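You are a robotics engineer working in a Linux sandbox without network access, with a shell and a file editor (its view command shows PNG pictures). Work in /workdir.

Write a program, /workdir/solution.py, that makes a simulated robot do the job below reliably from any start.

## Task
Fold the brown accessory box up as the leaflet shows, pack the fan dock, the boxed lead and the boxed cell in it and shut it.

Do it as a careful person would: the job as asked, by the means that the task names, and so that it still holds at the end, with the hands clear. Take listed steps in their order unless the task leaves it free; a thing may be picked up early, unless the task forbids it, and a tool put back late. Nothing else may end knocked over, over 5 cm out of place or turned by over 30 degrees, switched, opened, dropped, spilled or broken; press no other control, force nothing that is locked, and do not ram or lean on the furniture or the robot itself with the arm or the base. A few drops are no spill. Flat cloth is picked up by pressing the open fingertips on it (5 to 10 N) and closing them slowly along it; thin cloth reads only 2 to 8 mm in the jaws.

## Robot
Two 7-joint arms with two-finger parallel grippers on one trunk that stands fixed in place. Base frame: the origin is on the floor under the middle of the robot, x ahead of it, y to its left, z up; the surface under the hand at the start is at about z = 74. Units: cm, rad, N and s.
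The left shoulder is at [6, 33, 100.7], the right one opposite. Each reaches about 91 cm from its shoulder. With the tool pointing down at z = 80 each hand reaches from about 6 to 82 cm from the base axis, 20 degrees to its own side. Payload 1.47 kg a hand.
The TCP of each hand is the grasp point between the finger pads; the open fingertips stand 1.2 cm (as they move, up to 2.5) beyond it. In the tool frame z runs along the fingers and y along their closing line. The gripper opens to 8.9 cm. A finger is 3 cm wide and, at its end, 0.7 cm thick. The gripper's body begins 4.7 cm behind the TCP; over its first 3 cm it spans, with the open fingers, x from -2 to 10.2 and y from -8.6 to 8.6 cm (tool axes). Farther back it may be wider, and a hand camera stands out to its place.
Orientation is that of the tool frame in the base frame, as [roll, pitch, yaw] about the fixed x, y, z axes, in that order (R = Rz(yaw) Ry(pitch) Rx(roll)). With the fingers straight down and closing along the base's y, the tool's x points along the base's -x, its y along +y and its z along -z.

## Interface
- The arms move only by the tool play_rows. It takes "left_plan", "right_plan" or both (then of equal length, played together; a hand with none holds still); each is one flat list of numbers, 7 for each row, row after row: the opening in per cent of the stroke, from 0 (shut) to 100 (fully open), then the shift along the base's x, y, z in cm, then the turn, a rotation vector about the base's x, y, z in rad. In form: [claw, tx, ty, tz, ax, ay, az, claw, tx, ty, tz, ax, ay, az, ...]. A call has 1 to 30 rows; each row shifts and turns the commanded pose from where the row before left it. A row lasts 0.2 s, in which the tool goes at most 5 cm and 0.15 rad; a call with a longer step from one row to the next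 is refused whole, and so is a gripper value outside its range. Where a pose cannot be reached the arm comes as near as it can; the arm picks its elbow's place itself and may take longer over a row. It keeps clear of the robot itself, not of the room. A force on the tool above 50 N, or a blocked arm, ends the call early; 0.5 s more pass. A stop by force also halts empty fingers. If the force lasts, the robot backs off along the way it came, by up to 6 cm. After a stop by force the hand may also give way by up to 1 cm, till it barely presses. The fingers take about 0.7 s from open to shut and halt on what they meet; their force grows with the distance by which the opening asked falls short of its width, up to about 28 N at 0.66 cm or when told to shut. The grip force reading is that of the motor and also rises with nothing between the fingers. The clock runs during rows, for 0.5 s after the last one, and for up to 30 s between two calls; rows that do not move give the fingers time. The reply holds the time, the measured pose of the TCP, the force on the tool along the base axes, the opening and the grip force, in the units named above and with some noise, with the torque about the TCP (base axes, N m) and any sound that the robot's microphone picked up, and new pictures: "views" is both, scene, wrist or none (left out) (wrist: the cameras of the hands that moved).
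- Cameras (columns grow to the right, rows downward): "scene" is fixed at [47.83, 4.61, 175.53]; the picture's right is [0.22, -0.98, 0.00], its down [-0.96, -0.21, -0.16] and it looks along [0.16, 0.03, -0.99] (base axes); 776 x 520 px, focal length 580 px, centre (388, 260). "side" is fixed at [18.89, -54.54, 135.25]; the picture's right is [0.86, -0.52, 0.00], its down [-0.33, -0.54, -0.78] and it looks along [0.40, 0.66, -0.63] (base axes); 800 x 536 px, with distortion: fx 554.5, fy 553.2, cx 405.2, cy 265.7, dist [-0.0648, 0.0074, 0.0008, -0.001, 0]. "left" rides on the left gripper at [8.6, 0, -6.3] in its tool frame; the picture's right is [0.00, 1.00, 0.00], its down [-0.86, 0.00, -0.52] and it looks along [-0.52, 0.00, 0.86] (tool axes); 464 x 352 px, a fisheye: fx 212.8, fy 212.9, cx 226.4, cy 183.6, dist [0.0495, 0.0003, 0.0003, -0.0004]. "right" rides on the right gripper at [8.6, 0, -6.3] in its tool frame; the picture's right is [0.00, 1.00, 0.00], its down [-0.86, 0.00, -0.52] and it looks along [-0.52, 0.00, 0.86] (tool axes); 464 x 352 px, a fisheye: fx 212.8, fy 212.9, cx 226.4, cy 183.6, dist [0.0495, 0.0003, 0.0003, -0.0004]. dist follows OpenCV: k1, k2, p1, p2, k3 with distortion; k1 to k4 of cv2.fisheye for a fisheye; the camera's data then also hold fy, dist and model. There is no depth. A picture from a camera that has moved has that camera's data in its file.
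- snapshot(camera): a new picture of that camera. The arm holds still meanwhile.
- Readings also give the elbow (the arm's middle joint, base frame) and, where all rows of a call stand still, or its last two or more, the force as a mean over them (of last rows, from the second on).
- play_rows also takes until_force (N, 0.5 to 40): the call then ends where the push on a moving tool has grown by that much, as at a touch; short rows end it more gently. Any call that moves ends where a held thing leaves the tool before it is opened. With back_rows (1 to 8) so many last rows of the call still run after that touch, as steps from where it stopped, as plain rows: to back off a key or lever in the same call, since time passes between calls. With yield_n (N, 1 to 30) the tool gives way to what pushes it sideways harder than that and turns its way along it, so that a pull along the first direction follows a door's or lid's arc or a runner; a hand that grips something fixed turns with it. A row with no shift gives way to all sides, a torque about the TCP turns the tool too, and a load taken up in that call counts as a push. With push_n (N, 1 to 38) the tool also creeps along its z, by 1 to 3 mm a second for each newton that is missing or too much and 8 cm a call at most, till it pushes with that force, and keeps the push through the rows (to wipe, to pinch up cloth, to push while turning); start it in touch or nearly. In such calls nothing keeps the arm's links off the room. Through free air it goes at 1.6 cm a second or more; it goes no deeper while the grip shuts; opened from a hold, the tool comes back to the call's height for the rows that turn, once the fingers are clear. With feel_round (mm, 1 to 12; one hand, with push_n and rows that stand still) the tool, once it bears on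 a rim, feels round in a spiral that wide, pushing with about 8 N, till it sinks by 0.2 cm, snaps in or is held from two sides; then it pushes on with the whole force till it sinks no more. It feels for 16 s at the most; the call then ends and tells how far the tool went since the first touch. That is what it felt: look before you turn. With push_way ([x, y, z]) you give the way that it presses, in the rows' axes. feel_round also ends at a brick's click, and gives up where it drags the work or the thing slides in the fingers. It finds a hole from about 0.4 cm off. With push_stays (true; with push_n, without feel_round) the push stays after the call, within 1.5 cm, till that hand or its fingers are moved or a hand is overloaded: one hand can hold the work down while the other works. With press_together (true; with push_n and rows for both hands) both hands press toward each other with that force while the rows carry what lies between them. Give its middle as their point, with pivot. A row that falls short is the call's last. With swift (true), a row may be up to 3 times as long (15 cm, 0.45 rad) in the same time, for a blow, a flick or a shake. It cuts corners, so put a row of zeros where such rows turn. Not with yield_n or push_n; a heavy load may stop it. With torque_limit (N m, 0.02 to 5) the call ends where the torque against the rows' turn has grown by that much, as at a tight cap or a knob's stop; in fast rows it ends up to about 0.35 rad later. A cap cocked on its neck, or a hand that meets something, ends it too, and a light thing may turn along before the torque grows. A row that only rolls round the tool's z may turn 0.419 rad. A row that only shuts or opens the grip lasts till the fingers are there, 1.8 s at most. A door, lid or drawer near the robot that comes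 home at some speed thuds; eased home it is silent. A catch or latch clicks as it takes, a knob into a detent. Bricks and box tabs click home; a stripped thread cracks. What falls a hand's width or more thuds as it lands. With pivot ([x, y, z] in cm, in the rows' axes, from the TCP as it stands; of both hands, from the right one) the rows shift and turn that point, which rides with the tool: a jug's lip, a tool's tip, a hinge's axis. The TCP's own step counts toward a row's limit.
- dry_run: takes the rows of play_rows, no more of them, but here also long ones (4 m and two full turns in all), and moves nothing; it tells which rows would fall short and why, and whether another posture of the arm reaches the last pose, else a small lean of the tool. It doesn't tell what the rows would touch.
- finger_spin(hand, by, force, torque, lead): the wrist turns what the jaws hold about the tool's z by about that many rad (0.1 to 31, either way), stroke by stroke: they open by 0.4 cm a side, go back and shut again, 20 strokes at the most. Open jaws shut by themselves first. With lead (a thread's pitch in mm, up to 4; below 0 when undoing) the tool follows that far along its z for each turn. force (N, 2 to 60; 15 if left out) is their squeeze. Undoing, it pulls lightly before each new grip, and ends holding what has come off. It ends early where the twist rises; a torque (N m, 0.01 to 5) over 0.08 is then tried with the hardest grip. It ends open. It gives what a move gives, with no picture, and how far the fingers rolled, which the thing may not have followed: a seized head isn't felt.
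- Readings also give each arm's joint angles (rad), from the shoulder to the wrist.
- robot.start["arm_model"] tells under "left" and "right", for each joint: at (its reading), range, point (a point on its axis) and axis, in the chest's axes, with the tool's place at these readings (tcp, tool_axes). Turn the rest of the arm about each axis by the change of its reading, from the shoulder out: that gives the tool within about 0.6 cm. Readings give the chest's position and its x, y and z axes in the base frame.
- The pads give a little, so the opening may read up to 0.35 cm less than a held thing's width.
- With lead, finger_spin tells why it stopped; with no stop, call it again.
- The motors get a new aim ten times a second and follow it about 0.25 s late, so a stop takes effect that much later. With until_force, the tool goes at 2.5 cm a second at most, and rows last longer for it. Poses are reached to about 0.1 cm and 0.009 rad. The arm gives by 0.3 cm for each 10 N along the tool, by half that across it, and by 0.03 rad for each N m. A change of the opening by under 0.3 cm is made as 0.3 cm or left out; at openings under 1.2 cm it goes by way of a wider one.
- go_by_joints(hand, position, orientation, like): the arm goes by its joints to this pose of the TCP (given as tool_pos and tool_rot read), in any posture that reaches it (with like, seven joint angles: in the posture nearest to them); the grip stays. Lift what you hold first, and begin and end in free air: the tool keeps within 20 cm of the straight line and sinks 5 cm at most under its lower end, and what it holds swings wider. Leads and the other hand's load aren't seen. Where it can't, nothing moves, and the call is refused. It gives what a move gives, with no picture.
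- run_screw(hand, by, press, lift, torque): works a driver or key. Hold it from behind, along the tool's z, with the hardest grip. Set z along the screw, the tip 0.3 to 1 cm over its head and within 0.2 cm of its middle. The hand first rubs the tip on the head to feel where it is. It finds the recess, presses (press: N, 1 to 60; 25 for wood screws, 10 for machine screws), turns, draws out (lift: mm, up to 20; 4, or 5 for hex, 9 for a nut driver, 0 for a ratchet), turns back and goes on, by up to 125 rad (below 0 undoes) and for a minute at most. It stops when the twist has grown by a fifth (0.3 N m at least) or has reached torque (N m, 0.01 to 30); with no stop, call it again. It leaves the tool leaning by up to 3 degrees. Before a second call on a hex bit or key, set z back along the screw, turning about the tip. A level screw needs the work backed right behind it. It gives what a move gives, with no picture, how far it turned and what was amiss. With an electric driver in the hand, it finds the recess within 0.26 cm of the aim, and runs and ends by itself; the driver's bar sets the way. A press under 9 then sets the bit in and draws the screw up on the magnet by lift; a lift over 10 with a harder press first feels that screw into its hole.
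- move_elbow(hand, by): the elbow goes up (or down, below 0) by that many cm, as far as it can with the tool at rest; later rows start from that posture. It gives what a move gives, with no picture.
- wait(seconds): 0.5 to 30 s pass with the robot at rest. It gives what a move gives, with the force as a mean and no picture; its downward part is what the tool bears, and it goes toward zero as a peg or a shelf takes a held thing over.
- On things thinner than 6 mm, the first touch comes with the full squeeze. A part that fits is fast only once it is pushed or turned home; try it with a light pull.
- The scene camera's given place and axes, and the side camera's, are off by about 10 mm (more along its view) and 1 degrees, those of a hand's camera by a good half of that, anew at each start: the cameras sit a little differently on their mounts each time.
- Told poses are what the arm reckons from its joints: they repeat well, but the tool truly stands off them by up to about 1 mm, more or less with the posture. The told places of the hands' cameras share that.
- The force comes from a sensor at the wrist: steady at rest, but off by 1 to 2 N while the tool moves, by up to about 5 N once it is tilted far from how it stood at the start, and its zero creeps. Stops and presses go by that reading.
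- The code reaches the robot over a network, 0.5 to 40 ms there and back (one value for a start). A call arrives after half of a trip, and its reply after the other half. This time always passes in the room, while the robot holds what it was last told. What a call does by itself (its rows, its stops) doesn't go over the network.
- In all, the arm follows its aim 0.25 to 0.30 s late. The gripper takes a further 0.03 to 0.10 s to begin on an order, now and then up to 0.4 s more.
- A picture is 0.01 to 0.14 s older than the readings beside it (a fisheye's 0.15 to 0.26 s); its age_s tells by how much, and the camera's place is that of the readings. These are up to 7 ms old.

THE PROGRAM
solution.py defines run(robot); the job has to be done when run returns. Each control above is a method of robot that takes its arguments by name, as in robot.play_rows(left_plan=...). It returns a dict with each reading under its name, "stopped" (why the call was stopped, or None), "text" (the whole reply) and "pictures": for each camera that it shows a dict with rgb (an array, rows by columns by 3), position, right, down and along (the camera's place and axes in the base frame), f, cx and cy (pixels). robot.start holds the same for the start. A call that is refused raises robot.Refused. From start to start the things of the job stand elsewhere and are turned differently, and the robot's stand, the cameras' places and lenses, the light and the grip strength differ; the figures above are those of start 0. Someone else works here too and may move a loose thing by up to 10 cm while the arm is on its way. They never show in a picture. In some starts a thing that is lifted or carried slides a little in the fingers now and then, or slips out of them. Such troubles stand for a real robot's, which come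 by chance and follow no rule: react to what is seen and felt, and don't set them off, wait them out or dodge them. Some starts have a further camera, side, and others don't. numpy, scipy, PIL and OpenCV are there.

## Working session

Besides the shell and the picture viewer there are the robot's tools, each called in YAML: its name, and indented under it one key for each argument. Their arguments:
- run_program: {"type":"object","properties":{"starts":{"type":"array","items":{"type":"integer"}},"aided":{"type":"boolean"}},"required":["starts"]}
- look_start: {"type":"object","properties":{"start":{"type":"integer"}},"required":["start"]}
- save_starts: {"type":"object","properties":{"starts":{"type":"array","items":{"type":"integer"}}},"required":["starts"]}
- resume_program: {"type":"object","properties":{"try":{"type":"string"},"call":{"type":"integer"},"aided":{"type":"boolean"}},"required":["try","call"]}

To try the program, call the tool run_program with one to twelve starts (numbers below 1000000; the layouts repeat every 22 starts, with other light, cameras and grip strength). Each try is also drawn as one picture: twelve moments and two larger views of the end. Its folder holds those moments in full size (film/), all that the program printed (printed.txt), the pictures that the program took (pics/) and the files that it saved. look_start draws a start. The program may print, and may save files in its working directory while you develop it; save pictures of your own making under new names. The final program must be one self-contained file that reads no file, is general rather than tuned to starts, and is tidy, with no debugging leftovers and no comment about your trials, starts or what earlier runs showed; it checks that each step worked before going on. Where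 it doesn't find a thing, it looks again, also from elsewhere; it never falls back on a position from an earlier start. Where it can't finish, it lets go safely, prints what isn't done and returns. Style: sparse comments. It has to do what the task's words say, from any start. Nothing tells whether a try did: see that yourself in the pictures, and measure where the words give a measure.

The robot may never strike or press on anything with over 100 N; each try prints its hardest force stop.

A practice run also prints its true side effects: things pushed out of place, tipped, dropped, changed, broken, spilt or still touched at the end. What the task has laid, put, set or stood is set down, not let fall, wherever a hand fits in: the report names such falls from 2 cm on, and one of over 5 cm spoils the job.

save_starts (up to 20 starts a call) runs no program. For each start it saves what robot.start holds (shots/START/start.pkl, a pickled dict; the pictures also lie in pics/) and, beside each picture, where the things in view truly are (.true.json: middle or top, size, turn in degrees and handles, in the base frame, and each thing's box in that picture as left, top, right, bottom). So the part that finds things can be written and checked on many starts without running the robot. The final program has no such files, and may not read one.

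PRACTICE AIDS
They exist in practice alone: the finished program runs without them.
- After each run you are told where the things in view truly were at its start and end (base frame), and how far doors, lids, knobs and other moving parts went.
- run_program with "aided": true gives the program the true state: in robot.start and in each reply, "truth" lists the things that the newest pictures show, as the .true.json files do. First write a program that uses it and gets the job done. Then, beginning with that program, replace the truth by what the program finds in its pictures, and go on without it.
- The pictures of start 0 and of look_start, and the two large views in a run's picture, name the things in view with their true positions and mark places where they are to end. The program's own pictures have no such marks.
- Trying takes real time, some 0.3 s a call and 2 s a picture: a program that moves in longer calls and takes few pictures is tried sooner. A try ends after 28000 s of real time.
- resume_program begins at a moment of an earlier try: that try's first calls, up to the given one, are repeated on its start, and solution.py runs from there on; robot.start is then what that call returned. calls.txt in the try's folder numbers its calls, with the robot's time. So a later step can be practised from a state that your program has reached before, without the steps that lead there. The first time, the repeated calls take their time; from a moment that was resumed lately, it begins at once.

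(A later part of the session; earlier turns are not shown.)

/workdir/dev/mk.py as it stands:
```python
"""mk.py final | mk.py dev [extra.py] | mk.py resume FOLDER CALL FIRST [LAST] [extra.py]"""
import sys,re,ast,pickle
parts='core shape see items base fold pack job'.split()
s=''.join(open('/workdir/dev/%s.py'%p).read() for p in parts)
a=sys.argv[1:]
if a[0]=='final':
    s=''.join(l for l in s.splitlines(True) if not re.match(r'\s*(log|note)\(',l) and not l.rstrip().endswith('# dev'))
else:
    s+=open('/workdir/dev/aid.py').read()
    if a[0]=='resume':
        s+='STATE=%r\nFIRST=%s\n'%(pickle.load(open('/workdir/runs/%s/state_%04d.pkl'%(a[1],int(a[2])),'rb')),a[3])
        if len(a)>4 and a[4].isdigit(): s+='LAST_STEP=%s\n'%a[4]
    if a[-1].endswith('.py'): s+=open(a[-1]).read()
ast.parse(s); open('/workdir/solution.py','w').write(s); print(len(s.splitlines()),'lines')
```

```bash
cd /workdir; for f in runs/076_start*/log.txt runs/077_start*/log.txt; do echo $f; grep -E "pressed #|let up|shut #" $f | cut -c1-110 | tr '\n' '|'; echo; done
```

```text
runs/076_start124/log.txt
[ 0.5 -0.5  3.9] [-0.01  0.57  5.2 ] [pressed #739]  LID=92 FL=88| [let up #742]  fBE=91 BW=87 LID=90|[0.8 0.5 1.8] [-0.01  0.54  5.47] [pressed #746]  nBE=91 LID=93| [let up #749]  | [shut #760]  |
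runs/076_start128/log.txt
[1.1 1.3 3.8] [0.08 0.67 5.19] [pressed #644]  WT=81 LID=92 FL=88| [let up #647]  nBE=90 fBE=89 BW=87 LID=91|[ 1.2 -0.3  1.3] [0.08 0.7  5.47] [pressed #651]  LID=93 FL=87| [let up #654]  | [shut #665]  |
runs/076_start131/log.txt
[ 0.7 -0.1  4. ] [0.15 0.66 5.24] [pressed #644] 54.0 5.8 -180 t0 LID=92 FL=88| [let up #647]  nBE=90 fBE=91 BW=87 LID=91|[0.4 1.4 2. ] [0.15 0.72 5.51] [pressed #651]  LID=93| [let up #654]  | [shut #665]  |
runs/076_start204/log.txt
[-1.4 -2.4  3.2] [-0.02  0.68  5.24] [pressed #672]  LID=92 FL=88| [let up #675]  BW=87 LID=91|[-1.2 -0.3  1.4] [-0.07  0.71  5.57] [pressed #679]  nBE=90 LID=92| [let up #682]  | [shut #693]  |
runs/077_start205/log.txt
[-0.9 -1.   3.9] [0.11 0.63 5.21] [pressed #614]  LID=92 FL=88| [let up #617]  fBE=91 BW=88 LID=91|[-0.5  0.4  1.1] [0.07 0.68 5.5 ] [pressed #621]  LID=93| [let up #624]  | [shut #635]  |
runs/077_start206/log.txt
[ 1.  -2.5  3.3] [0.09 0.66 5.18] [pressed #649]  LID=92 FL=88| [let up #652]  nBE=91 fBE=91 BW=87 LID=91|[ 0.8 -1.1  0.8] [-0.    0.64  5.44] [pressed #656]  LID=93 FL=87| [let up #659]  | [shut #670]  |
runs/077_start207/log.txt
[-0.2 -0.8  4.5] [-0.07  0.66  5.21] [pressed #720]  LID=92 FL=88| [let up #723]  fBE=90 BW=87 LID=91|[0.1 0.2 2. ] [-0.07  0.73  5.45] [pressed #727]  nBE=89 LID=93 FL=86| [let up #730]  | [shut #741]  |
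runs/077_start208/log.txt
[-1.2  2.   4.9] [0.13 0.66 5.12] [pressed #681] 51.6 6.0 -180 t0 LID=92 FL=88| [let up #684]  nBE=91 fBE=90 BW=87 LID=91|[-1.7  2.8  2.9] [0.18 0.65 5.5 ] [pressed #688] 51.6 5.9 -180 t0 LID=92| [let up #691]  | [shut #702]  |
runs/077_start209/log.txt
[-0.1 -0.9  3. ] [0.14 0.65 5.29] [pressed #651]  LID=92 FL=88| [let up #654]  nBE=91 fBE=91 BW=87 LID=91|[-0.1 -0.8  1.5] [0.03 0.67 5.56] [pressed #658]  WT=81 LID=93| [let up #661]  | [shut #672]  |
runs/077_start210/log.txt
[ 0.1 -1.8  4.5] [0.2  0.61 5.23] [pressed #656] 53.5 6.0 -180 t0 LID=92 FL=88| [let up #659]  fBE=90 BW=87 LID=91|[0.  0.3 0.7] [0.15 0.66 5.5 ] [pressed #663]  LID=93 FL=87| [let up #666]  nBE=89| [shut #677]  |
```

```bash
cd /workdir; python3 dev/mk.py final; cp solution.py dev/final_090.py; grep -nE "log\(|note\(|TRUE|# dev|truth|open\(|pickle|start [0-9]" solution.py; grep -n "#" solution.py; python3 -m pyflakes solution.py 2>&1 | head; awk 'length>150' solution.py | wc -l; head -12 solution.py; cat dev/shape.py dev/see.py
```

```text
1532 lines
336:        tints, tint, grey = np.log(pixels[:, ::2] / pixels[:, 1:2]), np.zeros(2), np.median(pixels, 0)
353:        self.light = np.log(self.rgb.max(2))
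604:        strange = abs(np.log((colour + 1e-3) / usual)).max(2)
225:# The blank, in cm. x runs across the box, y toward its front wall.
804:            # Beyond the table's edge it is the inner finger that touches, on the card.
python3.13: No module named pyflakes
5
import re
from collections import namedtuple
from contextlib import suppress
from itertools import product

import cv2
import numpy as np
from scipy.spatial.transform import Rotation

HANDS = ("left", "right")
STROKE = 8.87
FINGER = 0.7


# The blank, in cm. x runs across the box, y toward its front wall.
CARD = 0.3
SIDE_X, WALL = 9.65, 4.9
FRONT_Y, BACK_Y = 8.15, -8.15
EAR_Y, EAR = 7.75, 5.8
ROLL_TOP, INNER = 0.72, 4.6
LID, FLAP = 15.3, 4.0
WING_X, WING = 9.2, 3.8
FLAP_Y = BACK_Y - WALL - LID
NEAR, FAR = -1, 1


class Frame:
    """The box's axes; `side` is 1 if the front wall is worked on from the left, else -1."""

    def __init__(self, origin, heading, side):
        self.origin, self.heading, self.side = np.array(origin, float), heading, side
        self.y = vec(cos(heading), sin(heading), 0)
        self.x = np.cross(self.y, Z) * side
        self.axes = np.column_stack([self.x, self.y, Z])

    def at(self, x, y, z=0.0):
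        return self.origin + self.axes @ vec(x, y, z)

    def local(self, point):
        return (point - self.origin) @ self.axes

    def moved(self, by, degrees=0.0):
        return Frame(self.origin + by, self.heading + degrees, self.side)

    def turn_from(self, other):
        return (self.heading - other.heading + 180) % 360 - 180


def named(part, sign):
    return ("near " if sign < 0 else "far ") + part


def cut_blank():
    """Each panel's parent, a point of its crease, the way out from there and its outline; parents come first."""
    def across(*half):
        return [*half, *[(-x, y) for x, y in half[::-1]]]

    top, inner, lid = FRONT_Y + WALL, FRONT_Y + WALL + ROLL_TOP, BACK_Y - WALL
    end = inner + INNER
    panels = {
        "base": (None, (0, 0), Y, across((SIDE_X, BACK_Y), (SIDE_X, FRONT_Y))),
        "front wall": ("base", (0, FRONT_Y), Y, across((9.5, FRONT_Y), (9.5, top))),
        "wall top": ("front wall", (0, top), Y, across((9.2, top), (9.2, inner))),
        "inner wall": ("wall top", (0, inner), Y, across((9.1, inner), (9.1, end), (7, end), (6.8, end + 0.3), (3.7, end + 0.3), (3.5, end))),
        "back wall": ("base", (0, BACK_Y), -Y, across((9.5, BACK_Y), (9.5, lid))),
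        "lid": ("back wall", (0, lid), -Y, across((WING_X, lid), (WING_X, FLAP_Y))),
        "flap": ("lid", (0, FLAP_Y), -Y, across((8.4, FLAP_Y), (7.5, FLAP_Y - FLAP))),
    }
    wing = [(WING_X, -13.6), (10.7, -14.6), (12.1, -16.3), (WING_X + WING, -18.4), (WING_X + WING, -26.3), (WING_X, -27.7)]
    side = [(SIDE_X, -EAR_Y), (SIDE_X + WALL, -EAR_Y), (SIDE_X + WALL, EAR_Y), (SIDE_X, EAR_Y)]
    ear = [(9.85, EAR_Y), (14.35, EAR_Y), (14.35, EAR_Y + EAR - 1.7), (13.4, EAR_Y + EAR), (9.85, EAR_Y + EAR)]
    for s in (NEAR, FAR):
        panels[named("side", s)] = ("base", (s * SIDE_X, 0), s * X, np.multiply(side, (s, 1)))
        panels[named("wing", s)] = ("lid", (s * WING_X, 0), s * X, np.multiply(wing, (s, 1)))
        for part, e in (("front ear", 1), ("back ear", -1)):
            panels[named(part, s)] = (named("side", s), (0, e * EAR_Y), e * Y, np.multiply(ear, (s, e)))
    return panels


def along_outline(corners, step=0.8):
    corners = np.column_stack([corners, np.zeros(len(corners))])
    pieces = [np.linspace(a, b, int(np.linalg.norm(b - a) / step) + 1, endpoint=False) for a, b in zip(corners, np.roll(corners, -1, 0))]
    return np.vstack(pieces)


BLANK = cut_blank()
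RIMS = {name: np.array([along_outline(panel[3]) + Z * z for z in (0, CARD)]) for name, panel in BLANK.items()}


def folded(box, angles):
    """The rims of each panel's two faces in the base frame."""
    places, rims = {None: (box.axes, box.origin)}, []
    for name, (parent, crease, out, _) in BLANK.items():
        R, t = places[parent]
        bend, crease = turn(np.cross(out, Z), angles.get(name, 0.0)), vec(*crease, CARD / 2)
        places[name] = R @ bend, t + R @ (crease - bend @ crease)
        rims.append(RIMS[name] @ places[name][0].T + places[name][1])
    return rims


def ramp(values, low, high):
    return np.clip((values - low) / (high - low), 0, 1)


class View:
    """A picture, with what in it is card and what is hidden by the robot."""

    def __init__(self, camera, picture, links, mount, grey=None):
        self.camera, self.lens, self.mount = camera, picture, mount
        self.axes = np.column_stack([picture[k] for k in ("right", "down", "along")])
        self.raw = cv2.GaussianBlur(picture["rgb"].astype(np.float32), (0, 0), 0.8) + 1
        self.known = np.ones(self.raw.shape[:2], np.uint8)
        if camera in HANDS:
            self.known[300:] = 0
        for hand, (centres, radii) in links.items():
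            distances = np.linalg.norm(centres - picture["position"], axis=1)
            for (u, v), radius, distance in zip(self.project(centres), radii, distances):
                if hand != camera and distance > radius + 1 and abs(u) + abs(v) < 3000:
                    cv2.circle(self.known, (int(u), int(v)), int(picture["f"] * np.arcsin(radius / distance) * 1.15), 0, -1)
        self.balance(self.guess_grey() if grey is None else grey)
        self.known &= (self.rgb.max(2) > 0.42) | ((self.rgb.max(2) > 0.25) & (self.card > 0.9))

    def guess_grey(self):
        pixels = self.raw[::3, ::3][self.known[::3, ::3] > 0]
        pixels = pixels[pixels[:, 1] > 0.5 * np.median(pixels)]
        tints, tint, grey = np.log(pixels[:, ::2] / pixels[:, 1:2]), np.zeros(2), np.median(pixels, 0)
        for reach in (0.3, 0.2, 0.1):
            near = np.linalg.norm(tints - tint, axis=1) < reach
            if near.any():
                tint = np.median(tints[near], 0)
                grey = np.median(pixels[near, 1]) * np.exp(vec(tint[0], 0, tint[1]))
        return grey

    def balance(self, grey):
        """Rates the colours against that of the table."""
        self.rgb = self.raw / grey.astype(np.float32)
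        r, g, b = np.moveaxis(self.rgb, 2, 0)
        self.warmth = r - b
        brown = abs((r - g) / np.maximum(r - b, 0.01) - 0.45) < 0.22
        self.card = ramp(r / b, 1.28, 1.6) * brown
        self.paint = {"blue": ramp(b / r, 1.13, 1.28), "green": ramp(g / np.maximum(r, b), 1.08, 1.2),
                      "orange": ramp((r - b) * r / b, 1.35, 1.8) * brown, "white": ramp(self.rgb.min(2), 1.12, 1.32) * (r < 1.25 * b)}
        self.light = np.log(self.rgb.max(2))

    def project(self, points, mount=None):
        lens, mount = self.lens, self.mount if mount is None else mount
        p = ((points - lens["position"]) @ self.axes - mount[:3]) @ Rotation.from_rotvec(mount[3:]).as_matrix()
        side, k = np.linalg.norm(p[..., :2], axis=-1, keepdims=True) + 1e-9, lens.get("dist", np.zeros(5))
        if lens.get("model") == "fisheye":
            a = np.arctan2(side, p[..., 2:])
            uv = p[..., :2] / side * a * np.polyval([*k[3::-1], 1], np.minimum(a, 1.6) ** 2)
        else:
            uv = p[..., :2] / np.maximum(p[..., 2:], 1e-3)
            r2, swap = np.minimum((uv ** 2).sum(-1, keepdims=True), 2), vec(k[3], k[2])
            uv = uv * (np.polyval([k[4], k[1], k[0], 1], r2) + 2 * (np.clip(uv, -2, 2) @ swap)[..., None]) + r2 * swap
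        return uv * (lens["f"], lens.get("fy", lens["f"])) + (lens["cx"], lens["cy"])

    def sample(self, image, uv):
        grid = uv.reshape(-1, uv.shape[-2], 2).astype(np.float32)
        return cv2.remap(image.astype(np.float32), grid, None, cv2.INTER_LINEAR).reshape(uv.shape[:-1] + image.shape[2:])

    def silhouette(self, rims):
        mask = np.zeros_like(self.known)
        for rim in rims:
            under, over = np.rint(np.clip(self.project(rim), -2000, 2000) * 8).astype(np.int32)
            for outline in (under, over, (under + over) // 2):
                cv2.fillPoly(mask, [outline], 1, shift=3)
        return mask

    def agreement(self, rims):
        return float(((2 * self.card - 1) * self.known * self.silhouette(rims)).sum()) / self.lens["f"] ** 2

    def edges(self, rims, reach):
        """Pairs points of the model's outline with the card's edge: their indices, normals and places in the picture."""
        mask = self.silhouette(rims)
        flat = [self.project(rim) for rim in rims]
        uv = np.concatenate([(p + np.roll(p, -1, 1)) / 2 for p in flat], 1).reshape(-1, 2)
        step = np.concatenate([np.roll(p, -1, 1) - p for p in flat], 1).reshape(-1, 2)
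        normal = step[:, ::-1] * (1, -1) / (np.linalg.norm(step, axis=1, keepdims=True) + 1e-9)
        cover = self.sample(mask, uv[:, None] + normal[:, None] * vec(-3, -1.3, 1.3, 3)[:, None])
        normal *= np.where(cover[:, 3] > cover[:, 0], -1, 1)[:, None]
        index = np.flatnonzero((abs(cover[:, 0] - cover[:, 3]) > 0.9) & (cover[:, 1:3].min(1) < 0.35))
        self.in_sight = 0
        if not len(index):
            return index, normal[index], uv[index]
        offsets = np.arange(-reach - 3, reach + 3.1, 0.5)
        line = uv[index, None] + normal[index, None] * offsets[:, None]
        warmth, card, known = (self.sample(image, line) for image in (self.warmth, self.card, self.known))
        self.in_sight = int((known[:, len(offsets) // 2 - 6:len(offsets) // 2 + 7].min(1) > 0.9).sum())
        drop = (warmth[:, 4:-8] - warmth[:, 8:-4]) * (card[:, :-12] > 0.6) * (card[:, 12:] < 0.4) * (known[:, :-12] * known[:, 12:] > 0.9)
        best = (drop / (1 + (offsets[6:-6] / reach) ** 2)).argmax(1)
        weight = np.maximum(drop - 0.6 * drop[np.arange(len(best)), best][:, None], 0) * (abs(np.arange(drop.shape[1]) - best[:, None]) < 4)
        good = (drop.max(1) > 0.02) & (weight.sum(1) > 0)
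        found = (weight @ offsets[6:-6])[good] / weight.sum(1)[good]
        index = index[good]
        return index, normal[index], uv[index] + normal[index] * found[:, None]


def rim_points(rims):
    return np.concatenate([(p + np.roll(p, -1, 1)) / 2 for p in rims], 1).reshape(-1, 3)


def fit_box(views, box, angles, spread, reaches=(12, 8, 5, 3, 3), calibrate=False):
    """Fits the box's place, the angles named in `spread` and, to calibrate, the cameras' mounts to the card's edges.

    Also returns, for each view, how many points of the outline lie on an edge and how many are in sight.
    """
    names = list(spread)
    mounts = {v.camera: v.mount for v in views}
    cameras = list(mounts) if calibrate else []
    sigma = [3, 3, 1e-4, 8, *spread.values()]
    for camera in cameras:
        sigma += [0.6] * 3 + [0.011] * 3 if camera in HANDS else [1.2] * 3 + [0.02] * 3
    sigma, start = np.array(sigma), {c: m.copy() for c, m in mounts.items()}

    def state(p):
        p = p * sigma
        moves = dict(zip(cameras, p[4 + len(names):].reshape(-1, 6)))
        return (box.moved(p[:3], p[3]), {**angles, **{n: angles.get(n, 0) + a for n, a in zip(names, p[4:])}},
                {c: start[c] + moves.get(c, 0) for c in start})

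    def misses(p):
        place, bends, sits = state(p)
        points = rim_points(folded(place, bends))
        return np.concatenate([((v.project(points[i], sits[v.camera]) - uv) * n).sum(1) for v, (i, n, uv) in zip(views, pairs)])

    p = np.zeros(len(sigma))
    for reach in reaches:
        rims = folded(*state(p)[:2])
        pairs = [v.edges(rims, reach) for v in views]
        miss = misses(p)
        J = np.column_stack([(misses(p + 1e-3 * e) - miss) / 1e-3 for e in np.eye(len(p))])
        step = np.zeros(len(p))
        for _ in range(6):
            weight = 0.3 / (1 + ((miss + J @ step) / (0.3 * reach)) ** 2)
            step = -np.linalg.solve(J.T @ (J * weight[:, None]) + np.eye(len(p)), J.T @ (weight * miss) + p)
        p += step
        for camera, mount in state(p)[2].items():
            mounts[camera][:] = mount
    hits = np.split(abs(misses(p)) < 2, np.cumsum([len(pair[0]) for pair in pairs])[:-1])
    return (*state(p)[:2], np.array([(hit.sum(), view.in_sight) for hit, view in zip(hits, views)]))


def plan_view(views, points, image=lambda view: 2 * view.card - 1):
    """The views' mean of an image at these points, and how many of them see each point."""
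    total = count = 0
    for view in views:
        uv = view.project(points)
        seen = view.sample(view.known, uv) > 0.9
        values = view.sample(image(view), uv)
        total, count = total + values * (seen[..., None] if values.ndim > seen.ndim else seen), count + seen
    return total / np.maximum(count[..., None] if np.ndim(total) > count.ndim else count, 1), count


def grid(xs, ys, z):
    return np.stack(np.meshgrid(xs, ys, [z], indexing="ij"), -1)[:, :, 0].astype(float)


def find_box(views, table, angles, side=None):
    """Searches the whole table for the box's outline."""
    cell, half = 0.5, 72
    xs, ys = np.arange(-20, 135, cell), np.arange(-90, 90, cell)
    card = plan_view(views, grid(xs, ys, table + CARD))[0].astype(np.float32)
    best = (-np.inf, None)
    for heading in range(-180, 180, 4) if side is None else range(30 * side, 154 * side, 4 * side):
        shape = np.zeros((2 * half + 1,) * 2, np.uint8)
        for rim in folded(Frame(np.zeros(3), heading, side or 1), angles):
            cv2.fillPoly(shape, [np.rint(rim[0, :, 1::-1] / cell + half).astype(np.int32)], 1)
        template = 2.0 * shape - cv2.dilate(shape, np.ones((7, 7), np.uint8))
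        _, score, _, (j, i) = cv2.minMaxLoc(cv2.matchTemplate(card, template.astype(np.float32), cv2.TM_CCORR))
        if score > best[0]:
            best = score, Frame((xs[i + half], ys[j + half], table), heading, side or (1 if heading >= 0 else -1))
    return best[1]


def table_greys(views, box):
    """The colour that each camera gives the table round the flat blank."""
    ring = np.array([[box.at(x, y) for x in (-19, -17, 17, 19) for y in range(-26, 15)] + [box.at(x, y) for x in range(-14, 15) for y in (-37, -35, 21, 23)]])
    seen = {view.camera: [] for view in views}
    for view in views:
        uv = view.project(ring)
        seen[view.camera] += list(view.sample(view.raw, uv)[view.sample(view.known, uv) > 0.9])
    greys = {}
    for camera, pixels in seen.items():
        if len(pixels) > 20:
            pixels = np.array(pixels)
            level = np.percentile(pixels[:, 1], 60)
            greys[camera] = np.median(pixels[abs(pixels[:, 1] / level - 1) < 0.15], 0)
    return greys


def likeliest(views, box, angles, names):
    """The angles of the named panels that explain the pictures best; of equally good ones, the nearest to those expected."""
    trials = np.array(list(product(np.arange(0, 105, 8.0), repeat=len(names))))
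    scores = np.array([sum(view.agreement(folded(box, {**angles, **dict(zip(names, trial))})) for view in views) for trial in trials])
    fair = trials[scores >= scores.max() - 0.03 ** len(names) * np.ptp(scores)]
    return dict(zip(names, fair[abs(fair - [angles.get(name, 0) for name in names]).sum(1).argmin()]))


def track_box(views, box, angles, names):
    """The box's place and angles from those last known, and the share of its outline that the pictures bear out."""
    if names:
        angles = {**angles, **likeliest(views, box, angles, names)}
    spread = {name: 6.0 for name, angle in angles.items() if angle > 10 or name in names}
    box, angles, counts = fit_box(views, box, angles, spread)
    return box, angles, counts[:, 0].sum() / (counts[:, 1].sum() + 20)
```

run_program:
  starts: [300,301,302,303,304,305]

```text
start 300: the program ran to its end; ended at 939 s after 585 calls; force stops 0; side effects: none; picture: runs/090_start300/film.png
truly, at the start (base frame, cm): brown accessory box middle [59.5, 16.0, 74.1], turned -177.0 degrees; fan dock middle [46.0, 44.8, 75.0], turned 109.0 degrees; brown accessory box inside top [59.5, 15.9, 74.3], turned -177.0 degrees; boxed lead middle [56.3, 41.9, 74.9], turned -46.0 degrees; boxed cell middle [44.4, -25.9, 75.0], turned 85.0 degrees; brown accessory box right back ear middle [47.9, 4.9, 74.1], turned to 0.0 degrees (shut 90.0, open 0.0); brown accessory box right lid wing middle [49.5, -5.5, 74.1], turned to 0.0 degrees (shut 90.0, open 0.0); brown accessory box back wall middle [60.0, 5.4, 74.1], turned to -0.0 degrees (shut 90.0, open 0.0); brown accessory box lid middle [60.5, -4.7, 74.1], turned to 0.0 degrees (shut 90.0, open 0.0); brown accessory box right side middle [47.4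, 15.4, 74.1], turned to 0.0 degrees (shut 90.0, open 0.0); brown accessory box right front ear middle [46.8, 26.2, 74.1], turned to -0.0 degrees (shut 90.0, open 0.0); brown accessory box lid flap middle [61.0, -14.3, 74.1], turned to 0.0 degrees (shut 90.0, open 0.0); brown accessory box inner wall middle [58.6, 32.2, 74.1], turned to -0.0 degrees (shut 90.0, open 0.0); brown accessory box wall top middle [58.8, 29.4, 74.1], turned to -0.0 degrees (shut 90.0, open 0.0); brown accessory box front wall middle [58.9, 26.7, 74.1], turned to -0.0 degrees (shut 90.0, open 0.0); brown accessory box left lid wing middle [71.6, -4.4, 74.1], turned to 0.0 degrees (shut 90.0, open 0.0)
truly, at the end (base frame, cm): brown accessory box middle [53.8, 6.0, 74.1], turned 178.0 degrees; brown accessory box inside top [53.8, 5.8, 74.3], turned 178.0 degrees; boxed cell middle [50.4, 2.9, 75.3], turned -3.0 degrees; brown accessory box right front ear middle [47.3, 14.0, 76.6], turned to 89.6 degrees (shut 90.0, open 0.0); brown accessory box wall top middle [54.1, 13.8, 79.1], turned to 81.3 degrees (shut 90.0, open 0.0); brown accessory box front wall middle [54.1, 14.2, 76.6], turned to 89.5 degrees (shut 90.0, open 0.0); brown accessory box inner wall middle [54.1, 13.4, 76.7], turned to 97.8 degrees (shut 90.0, open 0.0); brown accessory box lid flap middle [54.1, 13.0, 76.7], turned to 86.1 degrees (shut 90.0, open 0.0); brown accessory box right side middle [44.2, 6.3, 76.6], turned to 89.6 degrees (shut 90.0, open 0.0); brown accessory box right lid wing middle [44.9, 5.9, 77.0], turned to 99.5 degrees (shut 90.0, open 0.0); brown accessory box lid middle [53.8, 5.3, 78.9], turned to 93.6 degrees (shut 90.0, open 0.0); brown accessory box right back ear middle [46.6, -1.6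, 76.6], turned to 90.2 degrees (shut 90.0, open 0.0); brown accessory box back wall middle [53.5, -2.3, 76.6], turned to 87.6 degrees (shut 90.0, open 0.0); brown accessory box left side middle [63.5, 5.6, 76.6], turned to 89.6 degrees (shut 90.0, open 0.0)
truly, parts that move: brown accessory box right back ear turns from 90 (shut) to 0 (open) degrees: 0 at the start, -8 to 159 on the way, 90.2 at the end; brown accessory box right lid wing turns from 90 (shut) to 0 (open) degrees: 0 at the start, 0 to 167.5 on the way, 99.5 at the end; brown accessory box back wall turns from 90 (shut) to 0 (open) degrees: -0 at the start, -0.3 to 90.6 on the way, 87.6 at the end; brown accessory box lid turns from 90 (shut) to 0 (open) degrees: 0 at the start, -0.4 to 93.6 on the way, 93.6 at the end; brown accessory box right side turns from 90 (shut) to 0 (open) degrees: 0 at the start, 0 to 138.4 on the way, 89.6 at the end; brown accessory box right front ear turns from 90 (shut) to 0 (open) degrees: -0 at the start, -8.1 to 133.4 on the way, 89.6 at the end; brown accessory box lid flap turns from 90 (shut) to 0 (open) degrees: 0 at the start, 0 to 142.4 on the way, 86.1 at the end; brown accessory box inner wall turns from 90 (shut) to 0 (open) degrees: -0 at the start, -2 to 107.6 on the way, 97.8 at the end
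The box is folded, packed and shut.

start 301: the program ran to its end; ended at 927 s after 571 calls; force stops 0; side effects: none; picture: runs/090_start301/film.png
truly, at the start (base frame, cm): brown accessory box middle [50.4, 3.4, 74.1], turned -179.0 degrees; fan dock middle [59.9, 38.9, 75.0], turned -147.0 degrees; brown accessory box inside top [50.4, 3.2, 74.3], turned -179.0 degrees; boxed lead middle [33.5, 31.4, 74.9], turned 109.0 degrees; boxed cell middle [57.9, -45.1, 75.0], turned -151.0 degrees; brown accessory box right lid wing middle [39.6, -17.8, 74.1], turned to 0.0 degrees (shut 90.0, open 0.0); brown accessory box lid middle [50.6, -17.4, 74.1], turned to 0.0 degrees (shut 90.0, open 0.0); brown accessory box right back ear middle [38.4, -7.3, 74.1], turned to 0.0 degrees (shut 90.0, open 0.0); brown accessory box back wall middle [50.5, -7.3, 74.1], turned to -0.0 degrees (shut 90.0, open 0.0); brown accessory box lid flap middle [50.7, -27.0, 74.1], turned to 0.0 degrees (shut 90.0, open 0.0); brown accessory box inner wall middle [50.2, 19.5, 74.1], turned to -0.0 degrees (shut 90.0, open 0.0); brown accessory box wall top middle [50.3, 16.8, 74.1], turned to -0.0 degrees (shut 90.0, open 0.0); brown accessory box front wall middle [50.3, 14.0, 74.1], turned to -0.0 degrees (shut 90.0, open 0.0); brown accessory box right front ear middle [38.2, 14.0, 74.1], turned to -0.0 degrees (shut 90.0, open 0.0); brown accessory box left lid wing middle [61.7, -17.5, 74.1], turned to 0.0 degrees (shut 90.0, open 0.0); brown accessory box right side middle [38.3, 3.2, 74.1], turned to 0.0 degrees (shut 90.0, open 0.0)
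truly, at the end (base frame, cm): brown accessory box middle [46.1, 5.8, 74.1], turned -179.0 degrees; brown accessory box inside top [46.1, 5.7, 74.3], turned -179.0 degrees; boxed lead middle [42.9, 8.0, 75.2], turned -180.0 degrees; boxed cell middle [42.9, 2.6, 75.3], turned 1.0 degrees; brown accessory box wall top middle [46.0, 13.7, 79.1], turned to 82.4 degrees (shut 90.0, open 0.0); brown accessory box front wall middle [46.0, 14.0, 76.6], turned to 89.5 degrees (shut 90.0, open 0.0); brown accessory box right front ear middle [39.2, 13.6, 76.6], turned to 89.6 degrees (shut 90.0, open 0.0); brown accessory box inner wall middle [46.0, 13.3, 76.7], turned to 96.7 degrees (shut 90.0, open 0.0); brown accessory box lid flap middle [46.0, 12.9, 77.0], turned to 87.2 degrees (shut 90.0, open 0.0); brown accessory box lid middle [46.1, 5.1, 79.0], turned to 92.5 degrees (shut 90.0, open 0.0); brown accessory box right lid wing middle [37.1, 5.4, 77.2], turned to 96.8 degrees (shut 90.0, open 0.0); brown accessory box right side middle [36.4, 5.7, 76.6], turned to 89.5 degrees (shut 90.0, open 0.0); brown accessory box left lid wing middle [55.0, 5.6, 77.2], turned to 97.5 degrees (shut 90.0, open 0.0); brown accessory box left side middle [55.7, 6.0, 76.6], turned to 89.5 degrees (shut 90.0, open 0.0); brown accessory box back wall middle [46.1, -2.4, 76.6], turned to 87.5 degrees (shut 90.0, open 0.0); brown accessory box right back ear middle [39.2, -2.1, 76.6], turned to 89.8 degrees (shut 90.0, open 0.0)
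truly, parts that move: brown accessory box right lid wing turns from 90 (shut) to 0 (open) degrees: 0 at the start, 0 to 163 on the way, 96.8 at the end; brown accessory box lid turns from 90 (shut) to 0 (open) degrees: 0 at the start, -0.8 to 92.5 on the way, 92.5 at the end; brown accessory box right back ear turns from 90 (shut) to 0 (open) degrees: 0 at the start, -2.5 to 157.1 on the way, 89.8 at the end; brown accessory box back wall turns from 90 (shut) to 0 (open) degrees: -0 at the start, -0.2 to 90.6 on the way, 87.5 at the end; brown accessory box lid flap turns from 90 (shut) to 0 (open) degrees: 0 at the start, 0 to 142.4 on the way, 87.2 at the end; brown accessory box inner wall turns from 90 (shut) to 0 (open) degrees: -0 at the start, -4.2 to 108.8 on the way, 96.7 at the end; brown accessory box wall top turns from 90 (shut) to 0 (open) degrees: -0 at the start, -0 to 125.9 on the way, 82.4 at the end; brown accessory box front wall turns from 90 (shut) to 0 (open) degrees: -0 at the start, -0 to 90.9 on the way, 89.5 at the end
The box is folded, packed and shut.

start 302: the program ran to its end; ended at 985 s after 622 calls; force stops 0; side effects: none; picture: runs/090_start302/film.png
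truly, at the start (base frame, cm): brown accessory box middle [61.2, 18.3, 74.1], turned 146.0 degrees; fan dock middle [65.5, 48.2, 75.0], turned 16.0 degrees; brown accessory box inside top [61.1, 18.1, 74.3], turned 146.0 degrees; boxed lead middle [83.9, 41.8, 74.9], turned 7.0 degrees; boxed cell middle [78.4, -25.8, 75.0], turned -6.0 degrees; brown accessory box lid flap middle [44.2, -7.0, 74.1], turned to 0.0 degrees (shut 90.0, open 0.0); brown accessory box lid middle [49.6, 1.1, 74.1], turned to 0.0 degrees (shut 90.0, open 0.0); brown accessory box right front ear middle [57.1, 33.9, 74.1], turned to -0.0 degrees (shut 90.0, open 0.0); brown accessory box right lid wing middle [40.2, 7.0, 74.1], turned to 0.0 degrees (shut 90.0, open 0.0); brown accessory box left lid wing middle [58.6, -5.4, 74.1], turned to 0.0 degrees (shut 90.0, open 0.0); brown accessory box back wall middle [55.2, 9.4, 74.1], turned to -0.0 degrees (shut 90.0, open 0.0); brown accessory box right side middle [51.1, 25.0, 74.1], turned to 0.0 degrees (shut 90.0, open 0.0); brown accessory box right back ear middle [45.2, 16.2, 74.1], turned to 0.0 degrees (shut 90.0, open 0.0); brown accessory box left back ear middle [65.3, 2.8, 74.1], turned to 0.0 degrees (shut 90.0, open 0.0); brown accessory box wall top middle [68.6, 29.4, 74.1], turned to -0.0 degrees (shut 90.0, open 0.0); brown accessory box inner wall middle [70.2, 31.7, 74.1], turned to -0.0 degrees (shut 90.0, open 0.0)
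truly, at the end (base frame, cm): brown accessory box middle [53.5, 5.7, 74.1], turned 180.0 degrees; brown accessory box inside top [53.5, 5.6, 74.3], turned 180.0 degrees; boxed lead middle [50.4, 8.2, 75.2], turned -1.0 degrees; boxed cell middle [50.1, 2.7, 75.3], turned 0.0 degrees; brown accessory box wall top middle [53.5, 13.6, 79.1], turned to 81.6 degrees (shut 90.0, open 0.0); brown accessory box front wall middle [53.5, 13.9, 76.6], turned to 89.5 degrees (shut 90.0, open 0.0); brown accessory box inner wall middle [53.5, 13.2, 76.7], turned to 97.5 degrees (shut 90.0, open 0.0); brown accessory box lid flap middle [53.5, 12.8, 76.8], turned to 86.5 degrees (shut 90.0, open 0.0); brown accessory box left front ear middle [60.3, 13.5, 76.6], turned to 89.6 degrees (shut 90.0, open 0.0); brown accessory box right side middle [43.8, 5.8, 76.6], turned to 89.6 degrees (shut 90.0, open 0.0); brown accessory box right lid wing middle [44.5, 5.4, 77.1], turned to 98.4 degrees (shut 90.0, open 0.0); brown accessory box lid middle [53.5, 5.0, 78.9], turned to 93.3 degrees (shut 90.0, open 0.0); brown accessory box back wall middle [53.4, -2.5, 76.6], turned to 87.6 degrees (shut 90.0, open 0.0); brown accessory box left side middle [63.1, 5.7, 76.6], turned to 89.6 degrees (shut 90.0, open 0.0); brown accessory box left back ear middle [60.3, -2.1, 76.6], turned to 90.3 degrees (shut 90.0, open 0.0)
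truly, parts that move: brown accessory box lid flap turns from 90 (shut) to 0 (open) degrees: 0 at the start, -0.1 to 142.1 on the way, 86.5 at the end; brown accessory box lid turns from 90 (shut) to 0 (open) degrees: 0 at the start, -0.3 to 93.3 on the way, 93.3 at the end; brown accessory box right front ear turns from 90 (shut) to 0 (open) degrees: -0 at the start, -2.7 to 133.7 on the way, 89.6 at the end; brown accessory box right lid wing turns from 90 (shut) to 0 (open) degrees: 0 at the start, 0 to 165.7 on the way, 98.4 at the end; brown accessory box left lid wing turns from 90 (shut) to 0 (open) degrees: 0 at the start, 0 to 166.6 on the way, 98.8 at the end; brown accessory box back wall turns from 90 (shut) to 0 (open) degrees: -0 at the start, -0.3 to 90.6 on the way, 87.6 at the end; brown accessory box right side turns from 90 (shut) to 0 (open) degrees: 0 at the start, 0 to 135.8 on the way, 89.6 at the end; brown accessory box right back ear turns from 90 (shut) to 0 (open) degrees: 0 at the start, -2.7 to 158.6 on the way, 90.3 at the end
The box is folded, packed and shut.

start 303: the program ran to its end; ended at 1033 s after 652 calls; force stops 0; side effects: none; picture: runs/090_start303/film.png
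truly, at the start (base frame, cm): brown accessory box middle [56.8, -7.0, 74.1], turned 176.0 degrees; fan dock middle [63.1, 23.7, 75.0], turned 93.0 degrees; brown accessory box inside top [56.8, -7.1, 74.3], turned 176.0 degrees; boxed lead middle [49.3, 20.2, 74.9], turned -150.0 degrees; boxed cell middle [66.6, -43.3, 75.0], turned 151.0 degrees; brown accessory box right back ear middle [44.1, -16.7, 74.1], turned to 0.0 degrees (shut 90.0, open 0.0); brown accessory box back wall middle [56.1, -17.6, 74.1], turned to -0.0 degrees (shut 90.0, open 0.0); brown accessory box right lid wing middle [44.4, -27.2, 74.1], turned to 0.0 degrees (shut 90.0, open 0.0); brown accessory box lid middle [55.5, -27.6, 74.1], turned to 0.0 degrees (shut 90.0, open 0.0); brown accessory box right side middle [44.7, -6.2, 74.1], turned to 0.0 degrees (shut 90.0, open 0.0); brown accessory box lid flap middle [54.8, -37.3, 74.1], turned to 0.0 degrees (shut 90.0, open 0.0); brown accessory box left lid wing middle [66.5, -28.7, 74.1], turned to 0.0 degrees (shut 90.0, open 0.0); brown accessory box left back ear middle [68.2, -18.3, 74.1], turned to 0.0 degrees (shut 90.0, open 0.0); brown accessory box right front ear middle [45.5, 4.6, 74.1], turned to -0.0 degrees (shut 90.0, open 0.0); brown accessory box left side middle [68.9, -7.8, 74.1], turned to 0.0 degrees (shut 90.0, open 0.0); brown accessory box front wall middle [57.5, 3.6, 74.1], turned to -0.0 degrees (shut 90.0, open 0.0)
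truly, at the end (base frame, cm): brown accessory box middle [54.5, 6.0, 74.1], turned -180.0 degrees; fan dock middle [59.2, 5.9, 75.3], turned 91.0 degrees; brown accessory box inside top [54.5, 5.8, 74.3], turned -180.0 degrees; boxed lead middle [51.4, 8.4, 75.2], turned 0.0 degrees; boxed cell middle [51.4, 2.6, 75.3], turned 180.0 degrees; brown accessory box wall top middle [54.5, 13.8, 79.1], turned to 81.2 degrees (shut 90.0, open 0.0); brown accessory box front wall middle [54.5, 14.2, 76.6], turned to 89.5 degrees (shut 90.0, open 0.0); brown accessory box inner wall middle [54.5, 13.4, 76.7], turned to 97.9 degrees (shut 90.0, open 0.0); brown accessory box lid flap middle [54.5, 13.0, 77.0], turned to 87.1 degrees (shut 90.0, open 0.0); brown accessory box left front ear middle [61.3, 13.8, 76.6], turned to 89.6 degrees (shut 90.0, open 0.0); brown accessory box right side middle [44.9, 5.9, 76.6], turned to 89.5 degrees (shut 90.0, open 0.0); brown accessory box right lid wing middle [45.6, 5.6, 77.2], turned to 98.7 degrees (shut 90.0, open 0.0); brown accessory box lid middle [54.5, 5.3, 79.0], turned to 92.6 degrees (shut 90.0, open 0.0); brown accessory box back wall middle [54.6, -2.3, 76.6], turned to 87.6 degrees (shut 90.0, open 0.0); brown accessory box left lid wing middle [63.5, 5.6, 77.2], turned to 97.8 degrees (shut 90.0, open 0.0); brown accessory box left side middle [64.2, 6.0, 76.6], turned to 89.6 degrees (shut 90.0, open 0.0)
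truly, parts that move: brown accessory box right back ear turns from 90 (shut) to 0 (open) degrees: 0 at the start, -4.7 to 158.6 on the way, 90.6 at the end; brown accessory box back wall turns from 90 (shut) to 0 (open) degrees: -0 at the start, -0.2 to 90.6 on the way, 87.6 at the end; brown accessory box right lid wing turns from 90 (shut) to 0 (open) degrees: 0 at the start, 0 to 166.2 on the way, 98.7 at the end; brown accessory box lid turns from 90 (shut) to 0 (open) degrees: 0 at the start, -0.6 to 92.6 on the way, 92.6 at the end; brown accessory box right side turns from 90 (shut) to 0 (open) degrees: 0 at the start, 0 to 136.8 on the way, 89.5 at the end; brown accessory box lid flap turns from 90 (shut) to 0 (open) degrees: 0 at the start, 0 to 142 on the way, 87.1 at the end; brown accessory box left lid wing turns from 90 (shut) to 0 (open) degrees: 0 at the start, 0 to 164.9 on the way, 97.8 at the end; brown accessory box left back ear turns from 90 (shut) to 0 (open) degrees: 0 at the start, -3.1 to 159.8 on the way, 90.7 at the end
The box is folded, packed and shut.

start 304: the program ran to its end; ended at 951 s after 592 calls; force stops 0; side effects: none; picture: runs/090_start304/film.png
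truly, at the start (base frame, cm): brown accessory box middle [58.1, -4.8, 74.1], turned 44.0 degrees; fan dock middle [75.1, 29.9, 75.0], turned -30.0 degrees; brown accessory box inside top [58.0, -4.6, 74.3], turned 44.0 degrees; boxed lead middle [57.5, 36.4, 74.9], turned 76.0 degrees; boxed cell middle [63.3, -35.2, 75.0], turned -67.0 degrees; brown accessory box right lid wing middle [51.6, 18.1, 74.1], turned to 0.0 degrees (shut 90.0, open 0.0); brown accessory box right back ear middle [59.6, 11.2, 74.1], turned to 0.0 degrees (shut 90.0, open 0.0); brown accessory box lid middle [43.8, 10.2, 74.1], turned to -0.0 degrees (shut 90.0, open 0.0); brown accessory box lid flap middle [37.2, 17.2, 74.1], turned to 0.0 degrees (shut 90.0, open 0.0); brown accessory box back wall middle [50.8, 2.9, 74.1], turned to -0.0 degrees (shut 90.0, open 0.0); brown accessory box left side middle [49.4, -13.1, 74.1], turned to 0.0 degrees (shut 90.0, open 0.0); brown accessory box right side middle [66.9, 3.6, 74.1], turned to 0.0 degrees (shut 90.0, open 0.0); brown accessory box left back ear middle [42.1, -5.5, 74.1], turned to 0.0 degrees (shut 90.0, open 0.0); brown accessory box left front ear middle [56.8, -20.9, 74.1], turned to -0.0 degrees (shut 90.0, open 0.0); brown accessory box left lid wing middle [35.6, 2.8, 74.1], turned to 0.0 degrees (shut 90.0, open 0.0); brown accessory box front wall middle [65.5, -12.4, 74.1], turned to -0.0 degrees (shut 90.0, open 0.0)
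truly, at the end (base frame, cm): brown accessory box middle [53.0, -6.0, 74.1], turned 0.0 degrees; fan dock middle [57.8, -6.1, 75.3], turned 0.0 degrees; brown accessory box inside top [53.0, -5.9, 74.3], turned 0.0 degrees; boxed lead middle [49.9, -8.4, 75.2], turned 0.0 degrees; boxed cell middle [49.7, -2.8, 75.3], turned 0.0 degrees; brown accessory box wall top middle [52.9, -13.9, 79.1], turned to 81.7 degrees (shut 90.0, open 0.0); brown accessory box left front ear middle [46.2, -13.8, 76.6], turned to 89.6 degrees (shut 90.0, open 0.0); brown accessory box front wall middle [52.9, -14.2, 76.6], turned to 89.5 degrees (shut 90.0, open 0.0); brown accessory box inner wall middle [52.9, -13.5, 76.7], turned to 97.4 degrees (shut 90.0, open 0.0); brown accessory box lid flap middle [52.9, -13.1, 76.8], turned to 86.4 degrees (shut 90.0, open 0.0); brown accessory box right front ear middle [59.7, -13.9, 76.6], turned to 89.6 degrees (shut 90.0, open 0.0); brown accessory box left side middle [43.3, -6.0, 76.6], turned to 89.5 degrees (shut 90.0, open 0.0); brown accessory box left lid wing middle [44.0, -5.6, 77.1], turned to 97.6 degrees (shut 90.0, open 0.0); brown accessory box lid middle [53.0, -5.3, 78.9], turned to 93.3 degrees (shut 90.0, open 0.0); brown accessory box left back ear middle [46.1, 1.8, 76.6], turned to 89.7 degrees (shut 90.0, open 0.0); brown accessory box back wall middle [53.0, 2.2, 76.6], turned to 87.5 degrees (shut 90.0, open 0.0)
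truly, parts that move: brown accessory box right lid wing turns from 90 (shut) to 0 (open) degrees: 0 at the start, 0 to 162.5 on the way, 96.4 at the end; brown accessory box right back ear turns from 90 (shut) to 0 (open) degrees: 0 at the start, -2 to 158.8 on the way, 89.8 at the end; brown accessory box lid turns from 90 (shut) to 0 (open) degrees: -0 at the start, -0.9 to 93.3 on the way, 93.3 at the end; brown accessory box lid flap turns from 90 (shut) to 0 (open) degrees: 0 at the start, 0 to 139.8 on the way, 86.4 at the end; brown accessory box back wall turns from 90 (shut) to 0 (open) degrees: -0 at the start, -0.5 to 90.6 on the way, 87.5 at the end; brown accessory box left side turns from 90 (shut) to 0 (open) degrees: 0 at the start, 0 to 137.3 on the way, 89.5 at the end; brown accessory box right side turns from 90 (shut) to 0 (open) degrees: 0 at the start, 0 to 135.4 on the way, 89.5 at the end; brown accessory box left back ear turns from 90 (shut) to 0 (open) degrees: 0 at the start, -5.6 to 155 on the way, 89.7 at the end
The box is folded, packed and shut.

start 305: the program ran to its end; ended at 947 s after 591 calls; force stops 0; side effects: none; picture: runs/090_start305/film.png
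truly, at the start (base frame, cm): brown accessory box middle [46.9, 7.2, 74.1], turned -161.0 degrees; fan dock middle [61.2, 30.1, 75.0], turned -90.0 degrees; brown accessory box inside top [47.0, 7.0, 74.3], turned -161.0 degrees; boxed lead middle [75.3, 40.8, 74.9], turned -102.0 degrees; boxed cell middle [62.5, -48.2, 75.0], turned -175.0 degrees; brown accessory box left front ear middle [54.9, 21.3, 74.1], turned to -0.0 degrees (shut 90.0, open 0.0); brown accessory box inner wall middle [41.6, 22.4, 74.1], turned to -0.0 degrees (shut 90.0, open 0.0); brown accessory box wall top middle [42.5, 19.8, 74.1], turned to -0.0 degrees (shut 90.0, open 0.0); brown accessory box right lid wing middle [43.4, -16.3, 74.1], turned to 0.0 degrees (shut 90.0, open 0.0); brown accessory box front wall middle [43.5, 17.2, 74.1], turned to -0.0 degrees (shut 90.0, open 0.0); brown accessory box right back ear middle [39.0, -6.8, 74.1], turned to 0.0 degrees (shut 90.0, open 0.0); brown accessory box lid middle [53.7, -12.4, 74.1], turned to 0.0 degrees (shut 90.0, open 0.0); brown accessory box left side middle [58.4, 11.1, 74.1], turned to 0.0 degrees (shut 90.0, open 0.0); brown accessory box lid flap middle [56.9, -21.5, 74.1], turned to 0.0 degrees (shut 90.0, open 0.0); brown accessory box back wall middle [50.4, -2.9, 74.1], turned to -0.0 degrees (shut 90.0, open 0.0); brown accessory box right side middle [35.5, 3.2, 74.1], turned to 0.0 degrees (shut 90.0, open 0.0)
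truly, at the end (base frame, cm): brown accessory box middle [46.5, 5.8, 74.1], turned -179.0 degrees; fan dock middle [51.2, 5.6, 75.3], turned -89.0 degrees; brown accessory box inside top [46.5, 5.7, 74.3], turned -179.0 degrees; boxed lead middle [43.0, 8.2, 75.2], turned -179.0 degrees; boxed cell middle [43.3, 2.6, 75.3], turned -179.0 degrees; brown accessory box wall top middle [46.4, 13.7, 79.1], turned to 81.1 degrees (shut 90.0, open 0.0); brown accessory box front wall middle [46.4, 14.0, 76.6], turned to 89.5 degrees (shut 90.0, open 0.0); brown accessory box right front ear middle [39.6, 13.6, 76.6], turned to 89.6 degrees (shut 90.0, open 0.0); brown accessory box inner wall middle [46.4, 13.3, 76.7], turned to 97.9 degrees (shut 90.0, open 0.0); brown accessory box lid flap middle [46.4, 12.8, 77.0], turned to 87.2 degrees (shut 90.0, open 0.0); brown accessory box left front ear middle [53.1, 13.8, 76.6], turned to 89.6 degrees (shut 90.0, open 0.0); brown accessory box lid middle [46.5, 5.1, 79.1], turned to 92.5 degrees (shut 90.0, open 0.0); brown accessory box right lid wing middle [37.5, 5.3, 77.2], turned to 97.1 degrees (shut 90.0, open 0.0); brown accessory box right side middle [36.8, 5.7, 76.6], turned to 89.5 degrees (shut 90.0, open 0.0); brown accessory box left lid wing middle [55.5, 5.6, 77.2], turned to 96.3 degrees (shut 90.0, open 0.0); brown accessory box left side middle [56.2, 6.0, 76.6], turned to 89.5 degrees (shut 90.0, open 0.0)
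truly, parts that move: brown accessory box left front ear turns from 90 (shut) to 0 (open) degrees: -0 at the start, -1.3 to 134.8 on the way, 89.6 at the end; brown accessory box inner wall turns from 90 (shut) to 0 (open) degrees: -0 at the start, -2.9 to 109.1 on the way, 97.9 at the end; brown accessory box wall top turns from 90 (shut) to 0 (open) degrees: -0 at the start, -0 to 127.9 on the way, 81.1 at the end; brown accessory box right lid wing turns from 90 (shut) to 0 (open) degrees: 0 at the start, 0 to 163.6 on the way, 97.1 at the end; brown accessory box front wall turns from 90 (shut) to 0 (open) degrees: -0 at the start, -0 to 91.1 on the way, 89.5 at the end; brown accessory box right back ear turns from 90 (shut) to 0 (open) degrees: 0 at the start, -4.4 to 155.9 on the way, 89.5 at the end; brown accessory box lid turns from 90 (shut) to 0 (open) degrees: 0 at the start, -0.8 to 92.5 on the way, 92.5 at the end; brown accessory box left side turns from 90 (shut) to 0 (open) degrees: 0 at the start, 0 to 134.9 on the way, 89.5 at the end
The box is folded, packed and shut.
```

```bash
cd /workdir; cat > dev/endview.py <<'E'
"""endview.py RUNPREFIX...: scene picture before shutting and at the end, for each folder"""
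import sys,glob,cv2,json,numpy as np
rows=[]
for d in sys.argv[1:]:
    fs=sorted(glob.glob('runs/%s/pics/*_scene.png'%d),key=lambda f:int(f.split('/')[-1].split('_')[0]))
    col=[]
    for f in (fs[-3],fs[-1]):
        im=cv2.imread(f)[110:440,190:620]
        cv2.putText(im,d[4:]+' '+f.split('/')[-1][:4],(4,18),0,0.6,(0,255,255),2)
        col.append(im)
    rows.append(np.vstack(col))
while len(rows)%3: rows.append(rows[0]*0)
cv2.imwrite('tmp/m.png',np.vstack([np.hstack(rows[i:i+3]) for i in range(0,len(rows),3)]))
E
python3 dev/endview.py 090_start30{0,1,2,3,4,5}
```

```text
(no output)
```

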